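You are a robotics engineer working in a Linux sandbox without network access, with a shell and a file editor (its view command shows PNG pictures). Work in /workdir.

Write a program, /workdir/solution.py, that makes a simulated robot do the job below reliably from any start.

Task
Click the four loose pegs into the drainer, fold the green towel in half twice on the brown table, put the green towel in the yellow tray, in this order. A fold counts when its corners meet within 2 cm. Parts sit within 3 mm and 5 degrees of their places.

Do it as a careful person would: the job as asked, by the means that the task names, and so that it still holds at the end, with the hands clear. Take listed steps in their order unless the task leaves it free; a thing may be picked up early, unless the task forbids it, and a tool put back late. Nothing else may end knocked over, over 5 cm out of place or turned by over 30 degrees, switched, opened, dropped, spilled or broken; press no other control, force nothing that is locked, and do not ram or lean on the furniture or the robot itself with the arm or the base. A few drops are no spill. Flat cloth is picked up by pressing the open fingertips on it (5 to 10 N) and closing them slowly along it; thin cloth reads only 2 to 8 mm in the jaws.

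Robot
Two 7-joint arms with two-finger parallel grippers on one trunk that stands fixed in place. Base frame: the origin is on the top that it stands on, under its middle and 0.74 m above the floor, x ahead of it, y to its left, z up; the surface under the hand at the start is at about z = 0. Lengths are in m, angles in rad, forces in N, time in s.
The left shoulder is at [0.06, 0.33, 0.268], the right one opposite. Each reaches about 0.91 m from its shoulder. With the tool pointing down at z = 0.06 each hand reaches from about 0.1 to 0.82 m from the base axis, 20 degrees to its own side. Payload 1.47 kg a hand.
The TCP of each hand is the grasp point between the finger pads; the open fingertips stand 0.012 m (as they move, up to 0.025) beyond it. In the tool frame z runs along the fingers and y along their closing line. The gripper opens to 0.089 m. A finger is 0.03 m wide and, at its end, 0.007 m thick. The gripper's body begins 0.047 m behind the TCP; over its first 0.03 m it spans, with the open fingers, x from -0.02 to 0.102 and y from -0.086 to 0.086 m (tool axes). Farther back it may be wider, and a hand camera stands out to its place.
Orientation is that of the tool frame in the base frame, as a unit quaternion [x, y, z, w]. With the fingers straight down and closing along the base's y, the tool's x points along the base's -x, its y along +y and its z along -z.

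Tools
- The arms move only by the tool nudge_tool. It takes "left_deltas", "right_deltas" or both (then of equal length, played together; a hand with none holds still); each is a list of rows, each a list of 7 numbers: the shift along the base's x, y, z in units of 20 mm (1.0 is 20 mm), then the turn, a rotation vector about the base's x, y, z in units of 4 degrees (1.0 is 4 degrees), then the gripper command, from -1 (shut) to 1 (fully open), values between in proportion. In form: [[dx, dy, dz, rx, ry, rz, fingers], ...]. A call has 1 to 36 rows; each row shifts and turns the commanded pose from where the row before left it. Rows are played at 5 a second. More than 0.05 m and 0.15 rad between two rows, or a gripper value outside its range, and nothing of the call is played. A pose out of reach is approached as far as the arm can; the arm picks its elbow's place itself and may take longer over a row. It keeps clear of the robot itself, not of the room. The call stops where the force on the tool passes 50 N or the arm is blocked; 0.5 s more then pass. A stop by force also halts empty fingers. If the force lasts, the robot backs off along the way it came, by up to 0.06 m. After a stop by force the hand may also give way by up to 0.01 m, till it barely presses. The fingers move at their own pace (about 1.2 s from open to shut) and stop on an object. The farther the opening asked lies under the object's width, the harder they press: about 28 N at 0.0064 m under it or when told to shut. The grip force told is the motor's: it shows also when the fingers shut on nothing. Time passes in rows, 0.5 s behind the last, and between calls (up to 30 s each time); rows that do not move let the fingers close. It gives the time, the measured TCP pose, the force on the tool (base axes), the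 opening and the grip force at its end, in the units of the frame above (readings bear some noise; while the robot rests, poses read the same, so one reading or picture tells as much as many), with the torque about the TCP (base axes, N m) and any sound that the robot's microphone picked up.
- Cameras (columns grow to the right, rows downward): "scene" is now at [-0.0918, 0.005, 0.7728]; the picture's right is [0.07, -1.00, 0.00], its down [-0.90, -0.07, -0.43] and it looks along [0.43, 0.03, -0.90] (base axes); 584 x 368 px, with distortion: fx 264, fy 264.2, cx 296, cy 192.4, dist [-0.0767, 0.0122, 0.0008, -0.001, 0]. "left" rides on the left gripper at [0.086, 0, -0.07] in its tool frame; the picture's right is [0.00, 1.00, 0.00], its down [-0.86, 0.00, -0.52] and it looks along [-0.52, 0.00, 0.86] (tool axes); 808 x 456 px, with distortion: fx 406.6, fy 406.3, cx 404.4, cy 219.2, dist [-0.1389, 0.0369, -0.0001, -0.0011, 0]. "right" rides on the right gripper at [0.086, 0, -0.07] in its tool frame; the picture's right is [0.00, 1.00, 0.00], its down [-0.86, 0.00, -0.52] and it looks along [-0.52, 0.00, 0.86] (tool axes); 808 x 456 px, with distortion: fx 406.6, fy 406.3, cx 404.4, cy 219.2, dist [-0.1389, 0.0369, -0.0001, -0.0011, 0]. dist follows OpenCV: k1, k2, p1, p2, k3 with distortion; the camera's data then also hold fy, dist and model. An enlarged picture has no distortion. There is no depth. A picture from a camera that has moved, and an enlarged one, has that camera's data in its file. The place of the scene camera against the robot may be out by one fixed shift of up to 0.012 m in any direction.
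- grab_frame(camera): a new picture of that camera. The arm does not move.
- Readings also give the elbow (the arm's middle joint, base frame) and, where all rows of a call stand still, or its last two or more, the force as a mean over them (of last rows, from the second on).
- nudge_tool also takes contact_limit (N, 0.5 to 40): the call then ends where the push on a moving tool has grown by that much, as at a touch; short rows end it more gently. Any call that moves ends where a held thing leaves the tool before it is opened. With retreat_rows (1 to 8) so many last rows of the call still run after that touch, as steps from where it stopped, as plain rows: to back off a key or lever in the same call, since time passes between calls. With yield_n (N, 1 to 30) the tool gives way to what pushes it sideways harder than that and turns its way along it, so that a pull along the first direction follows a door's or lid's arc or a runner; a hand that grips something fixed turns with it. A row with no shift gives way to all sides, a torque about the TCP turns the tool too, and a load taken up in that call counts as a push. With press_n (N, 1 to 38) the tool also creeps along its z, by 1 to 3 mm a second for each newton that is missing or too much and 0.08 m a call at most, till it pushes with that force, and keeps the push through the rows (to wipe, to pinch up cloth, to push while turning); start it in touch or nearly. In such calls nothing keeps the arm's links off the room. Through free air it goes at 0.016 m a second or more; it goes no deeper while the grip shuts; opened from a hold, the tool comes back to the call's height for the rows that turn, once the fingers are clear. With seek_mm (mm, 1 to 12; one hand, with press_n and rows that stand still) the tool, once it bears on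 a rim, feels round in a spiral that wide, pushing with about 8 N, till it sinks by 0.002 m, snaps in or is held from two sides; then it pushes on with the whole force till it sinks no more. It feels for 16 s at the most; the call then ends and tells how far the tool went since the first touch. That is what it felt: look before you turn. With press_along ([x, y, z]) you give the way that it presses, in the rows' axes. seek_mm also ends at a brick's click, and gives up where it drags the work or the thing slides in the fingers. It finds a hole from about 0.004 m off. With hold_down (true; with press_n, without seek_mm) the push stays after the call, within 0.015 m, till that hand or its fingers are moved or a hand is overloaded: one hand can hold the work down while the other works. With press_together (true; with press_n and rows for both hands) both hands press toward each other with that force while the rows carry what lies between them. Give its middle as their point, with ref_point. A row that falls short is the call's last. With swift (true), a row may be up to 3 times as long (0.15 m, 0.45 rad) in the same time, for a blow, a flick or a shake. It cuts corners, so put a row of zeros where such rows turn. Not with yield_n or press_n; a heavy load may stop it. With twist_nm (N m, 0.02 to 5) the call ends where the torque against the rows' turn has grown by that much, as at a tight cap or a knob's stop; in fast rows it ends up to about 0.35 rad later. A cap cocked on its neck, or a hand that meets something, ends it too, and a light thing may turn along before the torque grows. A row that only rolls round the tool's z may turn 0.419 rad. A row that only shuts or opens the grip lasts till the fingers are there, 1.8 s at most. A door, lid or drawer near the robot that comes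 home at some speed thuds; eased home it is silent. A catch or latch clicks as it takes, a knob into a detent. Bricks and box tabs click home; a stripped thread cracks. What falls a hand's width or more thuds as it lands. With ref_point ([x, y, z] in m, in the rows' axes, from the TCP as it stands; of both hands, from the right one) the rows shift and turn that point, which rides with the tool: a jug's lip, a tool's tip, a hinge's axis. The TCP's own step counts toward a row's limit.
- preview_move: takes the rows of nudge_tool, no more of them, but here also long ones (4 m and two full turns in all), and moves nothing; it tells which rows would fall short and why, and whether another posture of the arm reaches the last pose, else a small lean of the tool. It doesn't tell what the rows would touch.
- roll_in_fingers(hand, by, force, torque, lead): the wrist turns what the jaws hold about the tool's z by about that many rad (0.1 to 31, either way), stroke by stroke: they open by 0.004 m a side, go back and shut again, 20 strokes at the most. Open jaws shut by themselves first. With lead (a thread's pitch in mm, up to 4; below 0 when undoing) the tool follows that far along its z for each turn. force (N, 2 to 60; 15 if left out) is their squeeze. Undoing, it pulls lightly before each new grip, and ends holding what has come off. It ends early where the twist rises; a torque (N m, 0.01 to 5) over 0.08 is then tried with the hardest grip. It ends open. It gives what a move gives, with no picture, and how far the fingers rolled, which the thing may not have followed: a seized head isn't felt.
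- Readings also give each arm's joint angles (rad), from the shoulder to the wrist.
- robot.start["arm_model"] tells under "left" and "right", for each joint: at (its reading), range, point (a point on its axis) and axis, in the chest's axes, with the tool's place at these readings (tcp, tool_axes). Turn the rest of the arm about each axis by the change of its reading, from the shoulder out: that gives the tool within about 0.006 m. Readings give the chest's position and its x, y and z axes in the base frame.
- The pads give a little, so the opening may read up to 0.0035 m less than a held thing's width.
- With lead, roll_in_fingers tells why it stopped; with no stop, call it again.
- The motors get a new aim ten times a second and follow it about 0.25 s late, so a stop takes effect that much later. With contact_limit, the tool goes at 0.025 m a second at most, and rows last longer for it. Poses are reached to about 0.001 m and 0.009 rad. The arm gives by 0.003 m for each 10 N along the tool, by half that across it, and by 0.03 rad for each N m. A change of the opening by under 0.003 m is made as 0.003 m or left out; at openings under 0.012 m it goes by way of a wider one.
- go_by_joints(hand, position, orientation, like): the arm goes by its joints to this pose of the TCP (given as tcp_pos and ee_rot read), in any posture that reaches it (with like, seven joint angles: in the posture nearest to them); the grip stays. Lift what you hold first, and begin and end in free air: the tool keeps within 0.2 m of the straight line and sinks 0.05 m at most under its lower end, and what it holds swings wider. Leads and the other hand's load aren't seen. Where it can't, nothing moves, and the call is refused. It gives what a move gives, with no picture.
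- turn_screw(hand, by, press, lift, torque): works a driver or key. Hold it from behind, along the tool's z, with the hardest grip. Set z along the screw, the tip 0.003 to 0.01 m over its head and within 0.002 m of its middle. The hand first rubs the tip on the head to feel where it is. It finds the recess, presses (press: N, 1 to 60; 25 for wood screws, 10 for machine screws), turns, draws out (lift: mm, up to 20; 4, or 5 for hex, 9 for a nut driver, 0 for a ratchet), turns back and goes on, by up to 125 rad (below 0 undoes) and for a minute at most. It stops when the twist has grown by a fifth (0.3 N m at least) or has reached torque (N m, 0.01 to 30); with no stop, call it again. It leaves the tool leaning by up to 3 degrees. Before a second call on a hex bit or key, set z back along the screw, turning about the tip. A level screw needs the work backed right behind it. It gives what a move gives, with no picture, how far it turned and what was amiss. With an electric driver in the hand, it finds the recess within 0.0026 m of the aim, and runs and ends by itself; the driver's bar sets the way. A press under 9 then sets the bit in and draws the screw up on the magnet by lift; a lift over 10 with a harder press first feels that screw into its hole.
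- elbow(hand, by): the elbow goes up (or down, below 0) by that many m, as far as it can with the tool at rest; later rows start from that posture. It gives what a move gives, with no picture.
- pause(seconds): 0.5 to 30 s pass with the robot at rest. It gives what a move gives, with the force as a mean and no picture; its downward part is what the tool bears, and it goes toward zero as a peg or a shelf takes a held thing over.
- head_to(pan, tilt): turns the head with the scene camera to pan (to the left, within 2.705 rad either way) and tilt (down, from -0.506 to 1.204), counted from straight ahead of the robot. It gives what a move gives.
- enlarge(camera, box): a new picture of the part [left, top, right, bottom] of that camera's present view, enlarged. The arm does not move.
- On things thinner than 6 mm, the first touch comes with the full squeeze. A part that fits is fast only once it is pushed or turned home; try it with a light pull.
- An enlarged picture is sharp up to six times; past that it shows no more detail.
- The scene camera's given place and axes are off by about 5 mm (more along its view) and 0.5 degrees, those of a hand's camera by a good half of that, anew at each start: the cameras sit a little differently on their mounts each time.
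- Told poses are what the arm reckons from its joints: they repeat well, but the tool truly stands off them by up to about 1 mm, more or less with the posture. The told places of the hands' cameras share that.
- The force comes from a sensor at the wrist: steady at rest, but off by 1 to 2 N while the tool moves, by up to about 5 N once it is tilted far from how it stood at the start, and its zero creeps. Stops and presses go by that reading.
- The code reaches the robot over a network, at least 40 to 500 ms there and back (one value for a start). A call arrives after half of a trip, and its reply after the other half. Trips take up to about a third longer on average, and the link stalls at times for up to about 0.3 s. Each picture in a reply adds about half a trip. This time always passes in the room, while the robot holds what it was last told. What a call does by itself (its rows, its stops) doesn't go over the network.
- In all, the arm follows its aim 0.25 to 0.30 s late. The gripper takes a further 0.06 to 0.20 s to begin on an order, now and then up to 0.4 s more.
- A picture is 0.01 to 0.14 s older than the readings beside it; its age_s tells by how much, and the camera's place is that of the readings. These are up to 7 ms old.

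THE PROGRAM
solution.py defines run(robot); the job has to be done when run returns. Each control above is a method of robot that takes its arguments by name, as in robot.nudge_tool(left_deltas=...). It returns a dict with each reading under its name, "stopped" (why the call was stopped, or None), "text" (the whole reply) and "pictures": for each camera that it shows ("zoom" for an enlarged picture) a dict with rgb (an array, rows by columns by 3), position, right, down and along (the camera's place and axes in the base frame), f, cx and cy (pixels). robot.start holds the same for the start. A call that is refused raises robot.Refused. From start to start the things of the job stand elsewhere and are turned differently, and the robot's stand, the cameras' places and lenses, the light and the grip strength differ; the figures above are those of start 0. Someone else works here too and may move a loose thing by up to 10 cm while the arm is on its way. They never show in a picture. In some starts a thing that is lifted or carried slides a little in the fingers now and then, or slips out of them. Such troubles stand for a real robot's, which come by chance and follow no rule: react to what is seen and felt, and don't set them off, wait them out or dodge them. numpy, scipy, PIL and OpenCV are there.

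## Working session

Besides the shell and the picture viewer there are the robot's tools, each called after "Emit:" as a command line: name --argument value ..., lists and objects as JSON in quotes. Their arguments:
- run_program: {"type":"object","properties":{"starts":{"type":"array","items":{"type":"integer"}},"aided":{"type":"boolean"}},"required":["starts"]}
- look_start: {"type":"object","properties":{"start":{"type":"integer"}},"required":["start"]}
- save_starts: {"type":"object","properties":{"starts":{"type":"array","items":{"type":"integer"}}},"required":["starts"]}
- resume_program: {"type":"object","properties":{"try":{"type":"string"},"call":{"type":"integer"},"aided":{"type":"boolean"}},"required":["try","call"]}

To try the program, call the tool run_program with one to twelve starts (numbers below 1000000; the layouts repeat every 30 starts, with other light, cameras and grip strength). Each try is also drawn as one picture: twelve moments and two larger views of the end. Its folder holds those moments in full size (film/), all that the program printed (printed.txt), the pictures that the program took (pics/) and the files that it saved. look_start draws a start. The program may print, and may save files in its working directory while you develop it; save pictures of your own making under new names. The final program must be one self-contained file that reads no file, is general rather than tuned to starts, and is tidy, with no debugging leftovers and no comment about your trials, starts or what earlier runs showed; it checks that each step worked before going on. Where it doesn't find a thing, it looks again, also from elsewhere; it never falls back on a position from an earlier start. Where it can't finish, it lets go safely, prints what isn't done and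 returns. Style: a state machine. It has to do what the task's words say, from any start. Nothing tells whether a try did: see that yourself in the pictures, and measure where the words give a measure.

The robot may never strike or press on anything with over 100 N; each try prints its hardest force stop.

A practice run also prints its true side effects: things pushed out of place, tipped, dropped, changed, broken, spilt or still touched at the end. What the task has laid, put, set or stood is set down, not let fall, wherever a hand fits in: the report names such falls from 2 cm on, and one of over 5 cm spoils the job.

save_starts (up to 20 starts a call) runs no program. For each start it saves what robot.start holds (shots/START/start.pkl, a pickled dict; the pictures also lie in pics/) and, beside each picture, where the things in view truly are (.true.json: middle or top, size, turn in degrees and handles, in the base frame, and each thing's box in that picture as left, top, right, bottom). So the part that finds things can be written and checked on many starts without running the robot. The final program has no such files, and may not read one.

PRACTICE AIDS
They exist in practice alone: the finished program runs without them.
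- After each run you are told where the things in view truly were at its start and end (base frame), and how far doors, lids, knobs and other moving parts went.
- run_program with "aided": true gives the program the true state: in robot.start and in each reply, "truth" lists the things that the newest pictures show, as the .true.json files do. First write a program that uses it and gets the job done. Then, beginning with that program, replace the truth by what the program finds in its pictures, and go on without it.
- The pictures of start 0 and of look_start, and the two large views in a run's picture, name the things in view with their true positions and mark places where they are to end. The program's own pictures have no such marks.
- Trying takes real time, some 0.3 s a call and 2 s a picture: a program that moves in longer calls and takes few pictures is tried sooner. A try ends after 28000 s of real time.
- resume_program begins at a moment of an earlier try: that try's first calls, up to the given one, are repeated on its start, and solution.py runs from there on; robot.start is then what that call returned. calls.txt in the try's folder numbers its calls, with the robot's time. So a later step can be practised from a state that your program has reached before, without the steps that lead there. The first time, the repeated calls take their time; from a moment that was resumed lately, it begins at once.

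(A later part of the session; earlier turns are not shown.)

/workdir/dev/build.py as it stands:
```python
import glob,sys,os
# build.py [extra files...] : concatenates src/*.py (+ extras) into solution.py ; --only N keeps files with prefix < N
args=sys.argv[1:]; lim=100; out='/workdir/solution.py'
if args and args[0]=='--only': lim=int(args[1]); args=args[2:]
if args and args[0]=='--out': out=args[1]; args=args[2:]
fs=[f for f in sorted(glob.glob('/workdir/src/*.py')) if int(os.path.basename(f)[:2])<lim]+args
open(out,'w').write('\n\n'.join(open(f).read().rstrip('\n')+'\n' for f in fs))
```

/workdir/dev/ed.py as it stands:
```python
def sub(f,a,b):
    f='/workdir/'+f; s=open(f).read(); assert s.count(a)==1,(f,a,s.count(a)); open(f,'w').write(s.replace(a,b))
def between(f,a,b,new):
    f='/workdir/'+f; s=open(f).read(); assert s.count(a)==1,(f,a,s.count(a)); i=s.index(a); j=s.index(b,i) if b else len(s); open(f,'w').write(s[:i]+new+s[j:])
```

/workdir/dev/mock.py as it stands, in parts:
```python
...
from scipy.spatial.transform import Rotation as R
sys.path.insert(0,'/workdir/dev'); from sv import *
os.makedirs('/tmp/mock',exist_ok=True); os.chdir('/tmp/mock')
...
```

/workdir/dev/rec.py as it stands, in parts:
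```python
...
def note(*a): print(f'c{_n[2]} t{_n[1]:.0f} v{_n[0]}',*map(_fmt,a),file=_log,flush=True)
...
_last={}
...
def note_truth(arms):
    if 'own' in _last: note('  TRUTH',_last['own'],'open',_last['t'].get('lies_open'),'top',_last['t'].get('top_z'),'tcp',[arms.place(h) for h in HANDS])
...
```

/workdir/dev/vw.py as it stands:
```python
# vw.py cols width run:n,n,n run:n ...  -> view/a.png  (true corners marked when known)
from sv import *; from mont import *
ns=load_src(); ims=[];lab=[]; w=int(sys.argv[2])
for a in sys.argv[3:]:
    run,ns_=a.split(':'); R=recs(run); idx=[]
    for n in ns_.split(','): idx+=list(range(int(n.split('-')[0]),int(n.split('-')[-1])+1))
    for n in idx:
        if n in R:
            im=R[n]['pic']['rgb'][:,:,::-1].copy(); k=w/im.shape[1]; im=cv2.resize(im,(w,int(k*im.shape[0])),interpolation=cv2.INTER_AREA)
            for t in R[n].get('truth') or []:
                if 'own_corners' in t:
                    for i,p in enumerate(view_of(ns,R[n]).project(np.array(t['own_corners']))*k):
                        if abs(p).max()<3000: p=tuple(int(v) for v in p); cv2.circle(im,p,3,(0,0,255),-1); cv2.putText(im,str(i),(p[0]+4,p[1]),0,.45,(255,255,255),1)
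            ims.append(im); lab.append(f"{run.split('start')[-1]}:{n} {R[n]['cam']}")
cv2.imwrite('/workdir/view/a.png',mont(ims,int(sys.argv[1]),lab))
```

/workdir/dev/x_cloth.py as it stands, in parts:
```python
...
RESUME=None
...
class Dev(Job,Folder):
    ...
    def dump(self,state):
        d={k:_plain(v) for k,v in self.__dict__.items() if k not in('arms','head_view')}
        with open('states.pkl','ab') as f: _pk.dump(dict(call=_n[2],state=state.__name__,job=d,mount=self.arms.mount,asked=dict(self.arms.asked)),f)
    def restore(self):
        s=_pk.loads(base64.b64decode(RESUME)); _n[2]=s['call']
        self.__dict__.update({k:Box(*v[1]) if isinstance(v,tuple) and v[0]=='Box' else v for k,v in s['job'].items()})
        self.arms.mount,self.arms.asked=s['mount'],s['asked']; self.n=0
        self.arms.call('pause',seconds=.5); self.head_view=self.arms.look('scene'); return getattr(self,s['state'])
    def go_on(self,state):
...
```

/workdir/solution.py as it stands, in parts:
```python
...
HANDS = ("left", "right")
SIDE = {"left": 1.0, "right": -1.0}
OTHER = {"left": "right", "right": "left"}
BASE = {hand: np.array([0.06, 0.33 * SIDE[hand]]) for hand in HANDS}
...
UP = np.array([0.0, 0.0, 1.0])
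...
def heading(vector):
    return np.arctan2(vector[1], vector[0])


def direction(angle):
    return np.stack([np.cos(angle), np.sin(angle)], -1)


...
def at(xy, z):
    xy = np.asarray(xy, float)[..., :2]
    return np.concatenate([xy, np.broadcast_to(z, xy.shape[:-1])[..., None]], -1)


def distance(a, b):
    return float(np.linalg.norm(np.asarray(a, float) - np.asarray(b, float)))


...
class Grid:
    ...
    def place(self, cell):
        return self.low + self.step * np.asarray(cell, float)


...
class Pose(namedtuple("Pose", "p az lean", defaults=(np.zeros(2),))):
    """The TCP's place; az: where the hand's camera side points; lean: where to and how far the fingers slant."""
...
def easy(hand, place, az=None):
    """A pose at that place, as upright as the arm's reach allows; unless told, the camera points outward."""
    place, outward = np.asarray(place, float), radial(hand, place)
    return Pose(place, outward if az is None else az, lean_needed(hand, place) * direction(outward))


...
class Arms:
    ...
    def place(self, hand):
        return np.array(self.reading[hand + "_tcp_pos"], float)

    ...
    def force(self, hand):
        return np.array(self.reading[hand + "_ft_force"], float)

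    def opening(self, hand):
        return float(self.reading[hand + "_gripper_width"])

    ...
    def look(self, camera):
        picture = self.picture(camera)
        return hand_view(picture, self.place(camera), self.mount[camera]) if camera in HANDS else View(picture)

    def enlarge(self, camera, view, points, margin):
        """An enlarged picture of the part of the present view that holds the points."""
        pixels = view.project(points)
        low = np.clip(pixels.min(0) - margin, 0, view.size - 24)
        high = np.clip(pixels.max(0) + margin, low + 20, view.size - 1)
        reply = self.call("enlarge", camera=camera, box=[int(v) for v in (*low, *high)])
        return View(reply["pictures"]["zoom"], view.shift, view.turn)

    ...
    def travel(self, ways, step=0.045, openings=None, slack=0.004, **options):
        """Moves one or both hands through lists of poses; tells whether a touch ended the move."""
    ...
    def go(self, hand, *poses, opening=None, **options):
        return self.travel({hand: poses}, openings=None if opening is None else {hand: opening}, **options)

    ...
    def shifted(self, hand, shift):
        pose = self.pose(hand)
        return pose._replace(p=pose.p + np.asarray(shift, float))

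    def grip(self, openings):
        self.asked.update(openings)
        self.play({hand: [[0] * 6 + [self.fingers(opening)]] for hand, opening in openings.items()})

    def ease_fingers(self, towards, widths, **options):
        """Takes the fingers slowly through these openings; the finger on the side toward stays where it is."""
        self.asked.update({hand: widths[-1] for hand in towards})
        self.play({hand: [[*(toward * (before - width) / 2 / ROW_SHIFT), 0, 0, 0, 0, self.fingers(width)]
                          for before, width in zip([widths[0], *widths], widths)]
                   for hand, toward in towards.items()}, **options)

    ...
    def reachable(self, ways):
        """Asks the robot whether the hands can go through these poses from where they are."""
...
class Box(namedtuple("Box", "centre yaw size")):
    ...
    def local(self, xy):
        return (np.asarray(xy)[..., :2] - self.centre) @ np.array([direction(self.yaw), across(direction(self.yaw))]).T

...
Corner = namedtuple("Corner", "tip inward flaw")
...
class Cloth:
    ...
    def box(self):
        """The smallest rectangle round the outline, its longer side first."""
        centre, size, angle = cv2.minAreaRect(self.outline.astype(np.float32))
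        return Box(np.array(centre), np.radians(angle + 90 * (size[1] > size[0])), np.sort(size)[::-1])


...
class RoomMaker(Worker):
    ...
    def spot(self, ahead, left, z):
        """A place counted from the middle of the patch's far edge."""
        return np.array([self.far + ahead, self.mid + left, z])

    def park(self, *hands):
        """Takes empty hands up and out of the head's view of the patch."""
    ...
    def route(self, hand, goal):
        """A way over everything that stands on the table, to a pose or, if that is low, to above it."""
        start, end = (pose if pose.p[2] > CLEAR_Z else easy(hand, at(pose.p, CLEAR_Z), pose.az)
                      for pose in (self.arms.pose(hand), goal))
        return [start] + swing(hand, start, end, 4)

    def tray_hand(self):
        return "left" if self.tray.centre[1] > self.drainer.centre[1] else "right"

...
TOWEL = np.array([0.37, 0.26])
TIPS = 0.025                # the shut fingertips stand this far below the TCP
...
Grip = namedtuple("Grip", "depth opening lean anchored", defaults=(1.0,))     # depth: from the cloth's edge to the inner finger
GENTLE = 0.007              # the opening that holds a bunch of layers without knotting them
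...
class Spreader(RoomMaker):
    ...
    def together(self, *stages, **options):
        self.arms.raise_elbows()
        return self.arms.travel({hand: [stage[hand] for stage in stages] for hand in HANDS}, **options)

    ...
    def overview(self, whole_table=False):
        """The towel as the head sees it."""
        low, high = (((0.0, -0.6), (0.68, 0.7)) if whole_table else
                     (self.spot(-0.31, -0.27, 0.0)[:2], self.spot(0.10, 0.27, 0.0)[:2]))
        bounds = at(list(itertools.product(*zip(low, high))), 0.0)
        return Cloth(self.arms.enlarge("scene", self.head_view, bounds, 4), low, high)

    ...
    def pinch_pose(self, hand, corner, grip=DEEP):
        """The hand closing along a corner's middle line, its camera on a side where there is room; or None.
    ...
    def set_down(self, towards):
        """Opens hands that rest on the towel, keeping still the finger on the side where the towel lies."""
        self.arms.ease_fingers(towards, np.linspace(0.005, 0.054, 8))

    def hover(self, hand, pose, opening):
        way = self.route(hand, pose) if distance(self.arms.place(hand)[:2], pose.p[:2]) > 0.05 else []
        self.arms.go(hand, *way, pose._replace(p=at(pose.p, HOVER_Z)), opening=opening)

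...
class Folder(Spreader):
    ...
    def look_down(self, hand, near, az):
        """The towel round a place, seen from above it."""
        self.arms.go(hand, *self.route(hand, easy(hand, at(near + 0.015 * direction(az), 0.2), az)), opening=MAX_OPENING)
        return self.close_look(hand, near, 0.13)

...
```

View /workdir/view/a.png

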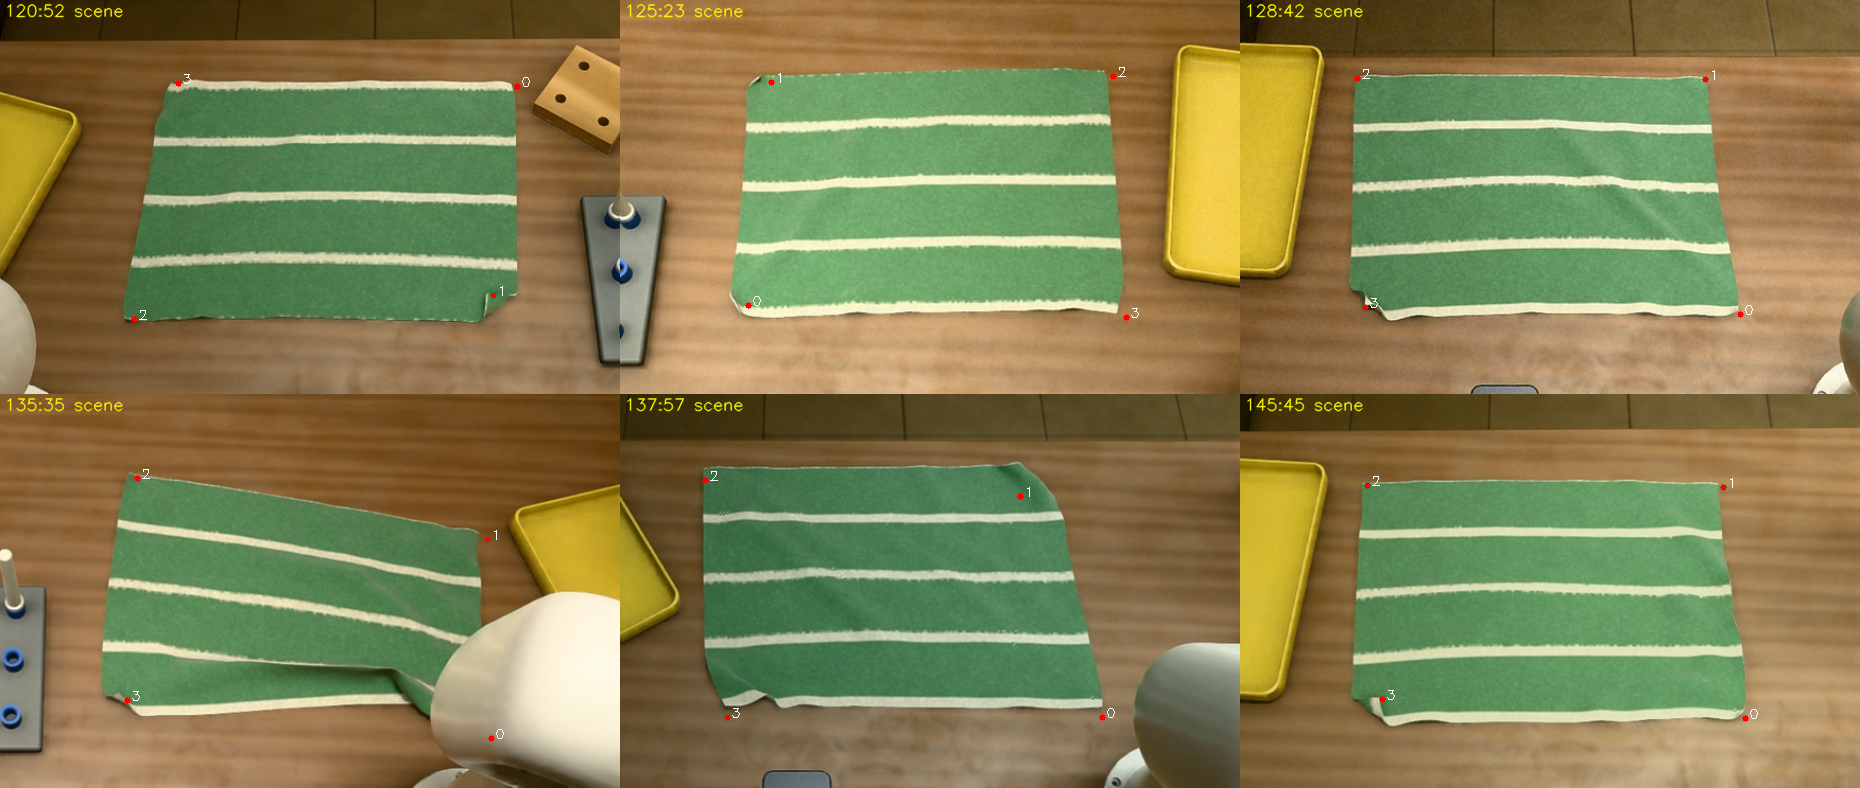

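```bash
cd /workdir
cat > dev/res.py <<'E'
# res.py RUN_startS:STATE[:k] ... : appends the job's states to solution.py (picked by the robot's time); prints the calls to resume from
import sys,pickle,base64,re
R={}
for a in sys.argv[1:]:
    run,state,*k=a.split(':'); S=[]
    with open(f'/workdir/runs/{run}/states.pkl','rb') as f:
        while True:
            try: S.append(pickle.load(f))
            except EOFError: break
    s=[s for s in S if s['state']==state][int(k[0]) if k else -1]
    t=[int(m[1]) for l in open(f'/workdir/runs/{run}/log.txt') for m in [re.match(rf'c{s["call"]} t(\d+) ',l)] if m][-1]
    R[t]=base64.b64encode(pickle.dumps(s)); print(run,'call',s['call'],'t',t)
open('/workdir/solution.py','a').write(f'\nRESUME={R!r}\n')
E
python - <<'E'
import sys; sys.path.insert(0,'/workdir/dev')
from ed import *
sub('/workdir/dev/x_cloth.py',"base64.b64decode(RESUME))","base64.b64decode(RESUME[min(RESUME,key=lambda t:abs(t-self.arms.reading['t']))]))")
E
cat > dev/x_line.py <<'E'
class Exp(Dev):
    def closeup(self,hand,xy,tag):
        v=self.arms.look(hand); self.arms.enlarge(hand,v,at(xy+np.array([[.06,.06],[-.06,.06],[.06,-.06],[-.06,-.06]]),0.),2); note(tag); note_truth(self.arms)
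    def iron(self,tip,inward):
        arms=self.arms; g=Grip(.062,.05,3.)
        for hand in sorted(HANDS,key=lambda h:distance(BASE[h],tip)):
            pose=self.pinch_pose(hand,Corner(tip,inward,0),g)
            if pose and arms.reachable({hand:[*self.route(hand,pose),pose]}): break
        else: note('no iron'); return
        d=direction(inward); self.hover(hand,pose,.05); self.closeup(hand,tip+.02*d,'before')
        start=Pose(at(tip+.058*d,.05),pose.az,-np.radians(2)*d)
        arms.go(hand,start._replace(p=at(start.p,.08)),opening=.0); arms.grip({hand:0.}); arms.go(hand,start)
        arms.go(hand,start._replace(p=at(start.p,.012)),contact_limit=4,slack=.02); note('touch',arms.place(hand))
        arms.ease_fingers({hand:d},np.linspace(0,.075,16),press_n=4,press_along=[0,0,-1]); note('ironed',arms.place(hand),arms.force(hand))
        arms.go(hand,arms.shifted(hand,.02*UP),step=.01,slack=.02); self.hover(hand,pose,.05); self.closeup(hand,tip+.02*d,'after'); self.park(hand)
    def nip2(self,poses,opening,force=8):
        arms=self.arms
        for h,p in poses.items(): self.hover(h,p,opening)
        for h,p in poses.items():
            arms.go(h,*(p._replace(p=at(p.p,z)) for z in (.08,.05)),step=.03)
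            arms.go(h,p._replace(p=at(p.p,.012)),contact_limit=4,slack=.02)
        arms.ease_fingers({h:np.zeros(2) for h in poses},[*np.arange(opening,.0115,-.004),GENTLE],press_n=force,press_along=[0,0,-1])
        arms.travel({h:[arms.shifted(h,.004*UP)] for h in poses},slack=.02); arms.grip({h:0. for h in poses})
        note('nipped',[(arms.place(h),arms.opening(h)) for h in poses])
    def truth_box(self):
        cloth=self.overview(); note_truth(self.arms); b=cloth.box(); note('box',tuple(b)); return b
    def take_edge(self):
        self.park(*HANDS); b=self.truth_box(); own=_last['own']
        for k,c in enumerate(own):
            l=np.sign(b.local(c)); tip=b.place(l*np.minimum(b.size,TOWEL)/2)
            if distance(tip,c[:2])>.02: note('iron',k); self.iron(tip,heading(b.place(-l)-b.centre))
        return self.fold_once
    def fold_once(self):
        arms=self.arms; self.park(*HANDS); b=self.truth_box()
        along=direction(b.yaw)*np.sign(direction(b.yaw)[1]); span=b.size[0]-.04
        def both(c,z,yaw=np.pi/2): return {h:easy(h,at(c+SIDE[h]*span/2*direction(yaw),z),yaw-np.pi/2-SIDE[h]*np.pi/2) for h in HANDS}
        self.nip2({h:p._replace(lean=np.zeros(2)) for h,p in both(b.centre,TIPS,heading(along)).items()},.044)
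        self.together(both(b.centre,.10,heading(along)),both(self.spot(-.14,0,0)[:2],.19),step=.015); self.closeup('left',b.centre,'hang')
        self.together(*(both(self.spot(a,0,0)[:2],z) for a,z in ((-.19,.19),(-.19,.165),(-.13,.135),(-.06,.08),(-.01,.045),(0.,.036))),step=.012)
        arms.look('scene'); note_truth(arms)
        self.set_down({h:direction(np.pi) for h in HANDS})
        return self.fold_twice
    def fold_twice(self):
        arms=self.arms; self.park(*HANDS); b=self.truth_box(); hand=self.lead
        along=direction(b.yaw)*np.sign(direction(b.yaw)[1]); az=heading(along)-np.pi/2
        self.nip2({hand:Pose(at(b.centre,TIPS),az)},.05)
        arms.go(hand,*(easy(hand,at(b.centre,z),az) for z in (.1,.25)),step=.015); arms.look('scene'); arms.look(OTHER[hand]); note_truth(arms)
        s=-SIDE[self.tray_hand()]
        arms.go(hand,*(easy(hand,self.spot(-.07,s*y,z),0.) for y,z in ((-.11,.25),(-.11,.22),(-.03,.18),(.06,.10),(.12,.045),(.13,.038))),step=.012)
        arms.look('scene'); note_truth(arms)
        self.set_down({hand:direction(-s*np.pi/2)}); self.park(hand); b=self.truth_box()
        self.look_down(hand,b.centre,0.); self.dump(self.carry)
def run(robot):
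    j=Exp(robot); j.go_on(j.restore() if RESUME else j.begin)
E
python dev/build.py dev/rec.py dev/x_cloth.py dev/x_line.py && python dev/res.py 029_start128:take_edge 029_start145:take_edge 029_start120:take_edge; python -m py_compile solution.py
```

```text
029_start128 call 207 t 325
029_start145 call 222 t 370
029_start120 call 272 t 472
Traceback (most recent call last):
  File "<stdin>", line 3, in <module>
  File "/workdir/dev/ed.py", line 2, in sub
    f='/workdir/'+f; s=open(f).read(); assert s.count(a)==1,(f,a,s.count(a)); open(f,'w').write(s.replace(a,b))
                       ~~~~^^^
FileNotFoundError: [Errno 2] No such file or directory: '/workdir//workdir/dev/x_cloth.py'
```

```bash
cd /workdir; python - <<'E'
import sys; sys.path.insert(0,'/workdir/dev')
from ed import *
sub('dev/x_cloth.py',"base64.b64decode(RESUME))","base64.b64decode(RESUME[min(RESUME,key=lambda t:abs(t-self.arms.reading['t']))]))")
E
python dev/build.py dev/rec.py dev/x_cloth.py dev/x_line.py && python dev/res.py 029_start128:take_edge 029_start145:take_edge 029_start120:take_edge; python -m py_compile solution.py; cat dev/mock2.py
```

```text
029_start128 call 207 t 325
029_start145 call 222 t 370
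029_start120 call 272 t 472
# dry run of the cloth states on a kinematic mock with a synthetic top-down picture per state
import sys,os,pickle,runpy,numpy as np,cv2
sys.argv=[sys.argv[0],sys.argv[1] if len(sys.argv)>1 else '20']
src=open('/workdir/dev/mock.py').read().split("runpy.run_path")[0]; exec(src)
from layouts import layouts,boxes
ns=runpy.run_path('/workdir/solution.py'); ns=ns['run'].__globals__
rb=Robot(); j=(ns.get('Dev') or ns['Job'])(rb); j.table,j.tray,j.drainer,j.block=boxes(ns,layouts()[S]); j.far,j.mid=.44,-.08
j.tray_home=j.tray; j.tray=j.tray._replace(centre=j.tray.centre+(.015,-.045))
shape={}
def pic():
    im=np.full((1400,1400,3),(170,115,70),np.uint8); v=dict(rgb=im,position=[.3,0,1.],right=[0,-1,0],down=[-1,0,0],along=[0,0,-1],f=1000.,cx=700,cy=700)
    V=ns['View'](v); q=np.array([(1,1),(1,-1),(-1,-1),(-1,1)])/2
    cv2.fillPoly(im,[V.project(ns['at'](j.tray.place(j.tray.size*q),.022)).astype(np.int32)],(200,180,20))
    b=shape['b']; cv2.fillPoly(im,[V.project(ns['at'](b.place(b.size*q),0.)).astype(np.int32)],(50,130,70)); return ns['View'](v)
j.arms.look=lambda c:pic(); j.arms.enlarge=lambda *a:pic()
def B(x,y,a,w,h): return ns['Box'](np.array([j.far+x,j.mid+y]),a,np.array([w,h]))
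flat=B(-.11,0,0,.22,.37); strip=B(-.067,0,0,.135,.37); packet=B(-.067,-.0925,0,.135,.185)
for name,b in [('take_corner',B(-.15,0,.3,.2,.1)),('lift_towel',flat),('lay_out',flat),('take_corner',B(-.15,0,.3,.2,.1)),('take_tail',B(-.06,-.05,.78,.12,.12)),('open_up',B(-.1,.05,.78,.14,.14)),('open_up',flat),('take_edge',flat),('fold_once',flat),('fold_twice',strip),('carry',packet),('tidy_up',j.tray._replace(size=np.array([.185,.135])))]+[(n,flat) for n in os.environ.get('MORE','').split()]:
    shape['b']=b
    if not hasattr(j,name): print(name,'missing'); continue
    try: r=getattr(j,name)(); print(name,'->',r and r.__name__)
    except ns['Setback'] as e: print(name,'SETBACK',e)
```

Emit:
resume_program --try "029_start128" --call 207 --aided true

```text
start 128: the program ran to its end; ended at 405 s after 41 calls; force stops 0; side effects: tea towel is still touched; picture: runs/030_start128/film.png
truly, at the start (base frame, m): drainer peg middle [0.408, -0.569, 0.061], turned 83.0 degrees; drainer peg middle [0.358, -0.562, 0.061], turned 83.0 degrees; drainer peg middle [0.414, -0.519, 0.061], turned 83.0 degrees; drainer peg middle [0.365, -0.513, 0.061], turned 83.0 degrees; green towel middle [0.254, -0.255, 0.021], its own corners [[0.357, -0.202, 0.001], [0.262, -0.198, 0.001], [0.147, -0.242, 0.001], [0.205, -0.242, 0.038]], 19% lying open; brown table top [0.115, -0.27, 0.0], turned -90.0 degrees; yellow tray top [0.248, 0.058, 0.004], turned -93.0 degrees; glassware drainer middle [0.175, -0.555, 0.064], turned 90.0 degrees; yellow tray middle [0.248, 0.058, 0.011], turned 87.0 degrees; peg block middle [0.386, -0.541, 0.01], turned 83.0 degrees
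truly, at the end (base frame, m): green towel middle [0.363, -0.042, 0.004], its own corners [[0.297, -0.211, 0.012], [0.304, -0.208, 0.006], [0.306, 0.132, 0.006], [0.303, 0.123, 0.009]], 47% lying open; brown table top [0.115, -0.27, 0.0], turned -90.0 degrees; yellow tray top [0.337, 0.3, 0.004], turned -93.0 degrees; yellow tray middle [0.337, 0.3, 0.011], turned 87.0 degrees
```

Emit:
resume_program --try "029_start145" --call 222 --aided true

```text
start 145: the program ran to its end; ended at 498 s after 53 calls; force stops 0; side effects: none; picture: runs/031_start145/film.png
truly, at the start (base frame, m): drainer peg middle [0.409, -0.459, 0.061], turned 93.0 degrees; drainer peg middle [0.359, -0.461, 0.061], turned 93.0 degrees; drainer peg middle [0.407, -0.409, 0.061], turned 93.0 degrees; drainer peg middle [0.357, -0.411, 0.061], turned 93.0 degrees; green towel middle [0.281, -0.208, 0.022], its own corners [[0.377, -0.173, 0.001], [0.276, -0.16, 0.001], [0.162, -0.212, 0.001], [0.24, -0.176, 0.03]], 17% lying open; brown table top [0.165, -0.17, 0.0], turned -90.0 degrees; yellow tray top [0.226, 0.142, 0.004], turned -94.0 degrees; peg block middle [0.383, -0.435, 0.01], turned 93.0 degrees; glassware drainer middle [0.225, -0.455, 0.064], turned 90.0 degrees; yellow tray middle [0.226, 0.142, 0.011], turned 86.0 degrees
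truly, at the end (base frame, m): drainer peg middle [0.225, -0.484, 0.073], turned 59.0 degrees; drainer peg middle [0.281, -0.426, 0.073], turned 92.0 degrees; drainer peg middle [0.281, -0.484, 0.073], turned 71.0 degrees; drainer peg middle [0.224, -0.426, 0.073], turned 77.0 degrees; green towel middle [0.371, -0.06, 0.009], its own corners [[0.298, -0.005, 0.016], [0.344, 0.049, 0.001], [0.328, 0.026, 0.007], [0.329, 0.031, 0.025]], 28% lying open; brown table top [0.165, -0.17, 0.0], turned -90.0 degrees; yellow tray top [0.333, 0.338, 0.004], turned -94.0 degrees; peg block middle [0.383, -0.434, 0.01], turned 93.0 degrees; glassware drainer middle [0.225, -0.455, 0.064], turned 90.0 degrees; yellow tray middle [0.333, 0.338, 0.011], turned 86.0 degrees
```

```bash
cd /workdir; ls runs | tail -3; for d in $(ls -d runs/03[0-9]*); do echo $d; cut -c1-260 $d/log.txt; done
```

```text
029_start147
030_start128
031_start145
runs/030_start128
c209 t326 v1 state take_edge 508
c211 t331 v2   TRUTH [[0.167,-0.216,0.011],[0.434,-0.213,0.001],[0.435,0.16,0.001],[0.173,0.131,0.012]] open 0.97 top 0.012 tcp ([0.3599,0.3394,0.2604] [0.3596,-0.4187,0.2606])
c211 t331 v2 box ([0.3039,-0.0282] 1.581 [0.3788,0.276])
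c211 t331 v2 iron 3
c215 t337 v4 before
c215 t337 v4   TRUTH [[0.167,-0.216,0.011],[0.434,-0.213,0.001],[0.435,0.16,0.001],[0.173,0.131,0.012]] open 0.97 top 0.012 tcp ([0.1979,0.1304,0.1203] [0.3596,-0.4187,0.2606])
c219 t343 v4 touch [0.2135,0.1145,0.0257]
c220 t347 v4 ironed [0.1872,0.1417,0.0195] [0.5,-0.9,2.2]
c224 t349 v6 after
c224 t349 v6   TRUTH [[0.152,-0.198,0.012],[0.421,-0.184,0.001],[0.407,0.187,0.001],[0.136,0.165,0.007]] open 1 top 0.012 tcp ([0.1988,0.129,0.1203] [0.3596,-0.4187,0.2605])
c225 t354 v6 state fold_once 545
c226 t354 v7   TRUTH [[0.152,-0.198,0.012],[0.421,-0.184,0.001],[0.407,0.187,0.001],[0.136,0.165,0.007]] open 1 top 0.012 tcp ([0.3605,0.3406,0.2599] [0.3596,-0.4187,0.2606])
c226 t354 v7 box ([0.2807,-0.006] 1.612 [0.3826,0.2779])
c235 t377 v7 nipped (([0.2733,0.1651,0.0269] 0.0023) ([0.2877,-0.177,0.0273] 0.002))
c238 t380 v9 hang
c238 t380 v9   TRUTH [[0.259,-0.227,0.047],[0.271,-0.219,0.048],[0.27,0.142,0.045],[0.263,0.138,0.049]] open 0.11 top 0.181 tcp ([0.2778,0.1315,0.1903] [0.278,-0.2115,0.1899])
c240 t388 v10   TRUTH [[0.298,-0.229,0.016],[0.306,-0.226,0.009],[0.304,0.147,0.006],[0.302,0.138,0.009]] open 0.49 top 0.027 tcp ([0.4178,0.1317,0.0364] [0.4179,-0.2115,0.0359])
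c241 t390 v10 state fold_twice 637
c243 t394 v11   TRUTH [[0.296,-0.229,0.013],[0.304,-0.226,0.007],[0.304,0.147,0.006],[0.301,0.138,0.009]] open 0.5 top 0.02 tcp ([0.3603,0.3401,0.2597] [0.3588,-0.4193,0.2594])
c243 t394 v11 box ([0.3685,-0.0406] 1.553 [0.3817,0.1475])
c247 t405 v11 stopped stopped in row 10 (right hand): the held thing left the tool; the commanded pose is now the measured one
c247 t405 v11 SETBACK stopped in row 10 (right hand): the held thing left the tool; the commanded pose is now the measured one
c248 t405 v12   TRUTH [[0.297,-0.21,0.012],[0.304,-0.208,0.006],[0.306,0.132,0.006],[0.303,0.123,0.009]] open 0.47 top 0.027 tcp ([0.3605,0.3399,0.2595] [0.3701,-0.0383,0.0273])
runs/031_start145
c224 t371 v1 state take_edge 757
c226 t376 v2   TRUTH [[0.178,-0.178,0.014],[0.44,-0.182,0.001],[0.443,0.194,0.001],[0.196,0.155,0.015]] open 0.97 top 0.015 tcp ([0.3597,0.38,0.2598] [0.3595,-0.3802,0.2602])
c226 t376 v2 box ([0.3141,0.0069] 1.585 [0.3815,0.2746])
c226 t376 v2 iron 3
c230 t382 v4 before
c230 t382 v4   TRUTH [[0.178,-0.178,0.014],[0.44,-0.182,0.001],[0.443,0.194,0.001],[0.196,0.155,0.015]] open 0.97 top 0.015 tcp ([0.2076,0.1643,0.1209] [0.3597,-0.3791,0.2601])
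c234 t389 v4 touch [0.2233,0.1487,0.0257]
c235 t392 v4 ironed [0.1963,0.1738,0.0193] [0.5,-0.5,2.3]
c239 t395 v6 after
c239 t395 v6   TRUTH [[0.178,-0.178,0.013],[0.44,-0.182,0.001],[0.443,0.195,0.001],[0.173,0.173,0.018]] open 0.97 top 0.018 tcp ([0.2089,0.1645,0.1202] [0.3597,-0.3791,0.26])
c240 t401 v6 state fold_once 794
c241 t401 v7   TRUTH [[0.178,-0.178,0.013],[0.44,-0.182,0.001],[0.443,0.195,0.001],[0.173,0.173,0.018]] open 0.97 top 0.018 tcp ([0.3601,0.38,0.2594] [0.3597,-0.3792,0.2601])
c241 t401 v7 box ([0.314,0.0068] 1.594 [0.3801,0.2773])
c250 t438 v7 nipped (([0.3098,0.1762,0.0267] 0.0023) ([0.318,-0.1633,0.0271] 0.0026))
c253 t441 v9 hang
c253 t441 v9   TRUTH [[0.266,-0.174,0.035],[0.295,-0.184,0.063],[0.315,0.182,0.043],[0.281,0.178,0.049]] open 0.12 top 0.181 tcp ([0.3008,0.1704,0.19] [0.2999,-0.1694,0.19])
c255 t449 v10   TRUTH [[0.305,-0.177,0.014],[0.356,-0.19,0.013],[0.325,0.182,0.001],[0.328,0.18,0.02]] open 0.52 top 0.028 tcp ([0.4395,0.1699,0.0364] [0.44,-0.1709,0.0365])
c256 t452 v10 state fold_twice 925
c258 t455 v11   TRUTH [[0.305,-0.177,0.014],[0.355,-0.19,0.013],[0.325,0.182,0.001],[0.327,0.18,0.02]] open 0.53 top 0.02 tcp ([0.3601,0.3799,0.2597] [0.3598,-0.3797,0.2601])
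c258 t455 v11 box ([0.3868,0.0021] 1.579 [0.3835,0.1645])
c264 t470 v11 nipped (([0.3875,0.0017,0.0269] 0.0033))
c267 t474 v13   TRUTH [[0.306,-0.007,0.067],[0.362,-0.021,0.041],[0.356,0.018,0.062],[0.362,0.037,0.066]] open 0.1 top 0.247 tcp ([0.3872,0.0021,0.2495] [0.3601,-0.3795,0.2599])
c270 t484 v14   TRUTH [[0.299,-0.005,0.018],[0.344,0.048,0.001],[0.328,0.026,0.008],[0.33,0.03,0.027]] open 0.25 top 0.042 tcp ([0.3703,-0.1302,0.0371] [0.3601,-0.3795,0.26])
c273 t492 v15   TRUTH [[0.298,-0.005,0.016],[0.344,0.049,0.001],[0.328,0.026,0.007],[0.329,0.031,0.025]] open 0.28 top 0.032 tcp ([0.3604,0.3802,0.2604] [0.3602,-0.3793,0.26])
c273 t492 v15 box ([0.3806,-0.0568] 1.361 [0.2026,0.1659])
```

```bash
cd /workdir/dev; python vw.py 4 480 030_start128:4,6,7,8,11,12 031_start145:4,6,7,8,10,11,12,14,15,16
```

```text
(no output)
```

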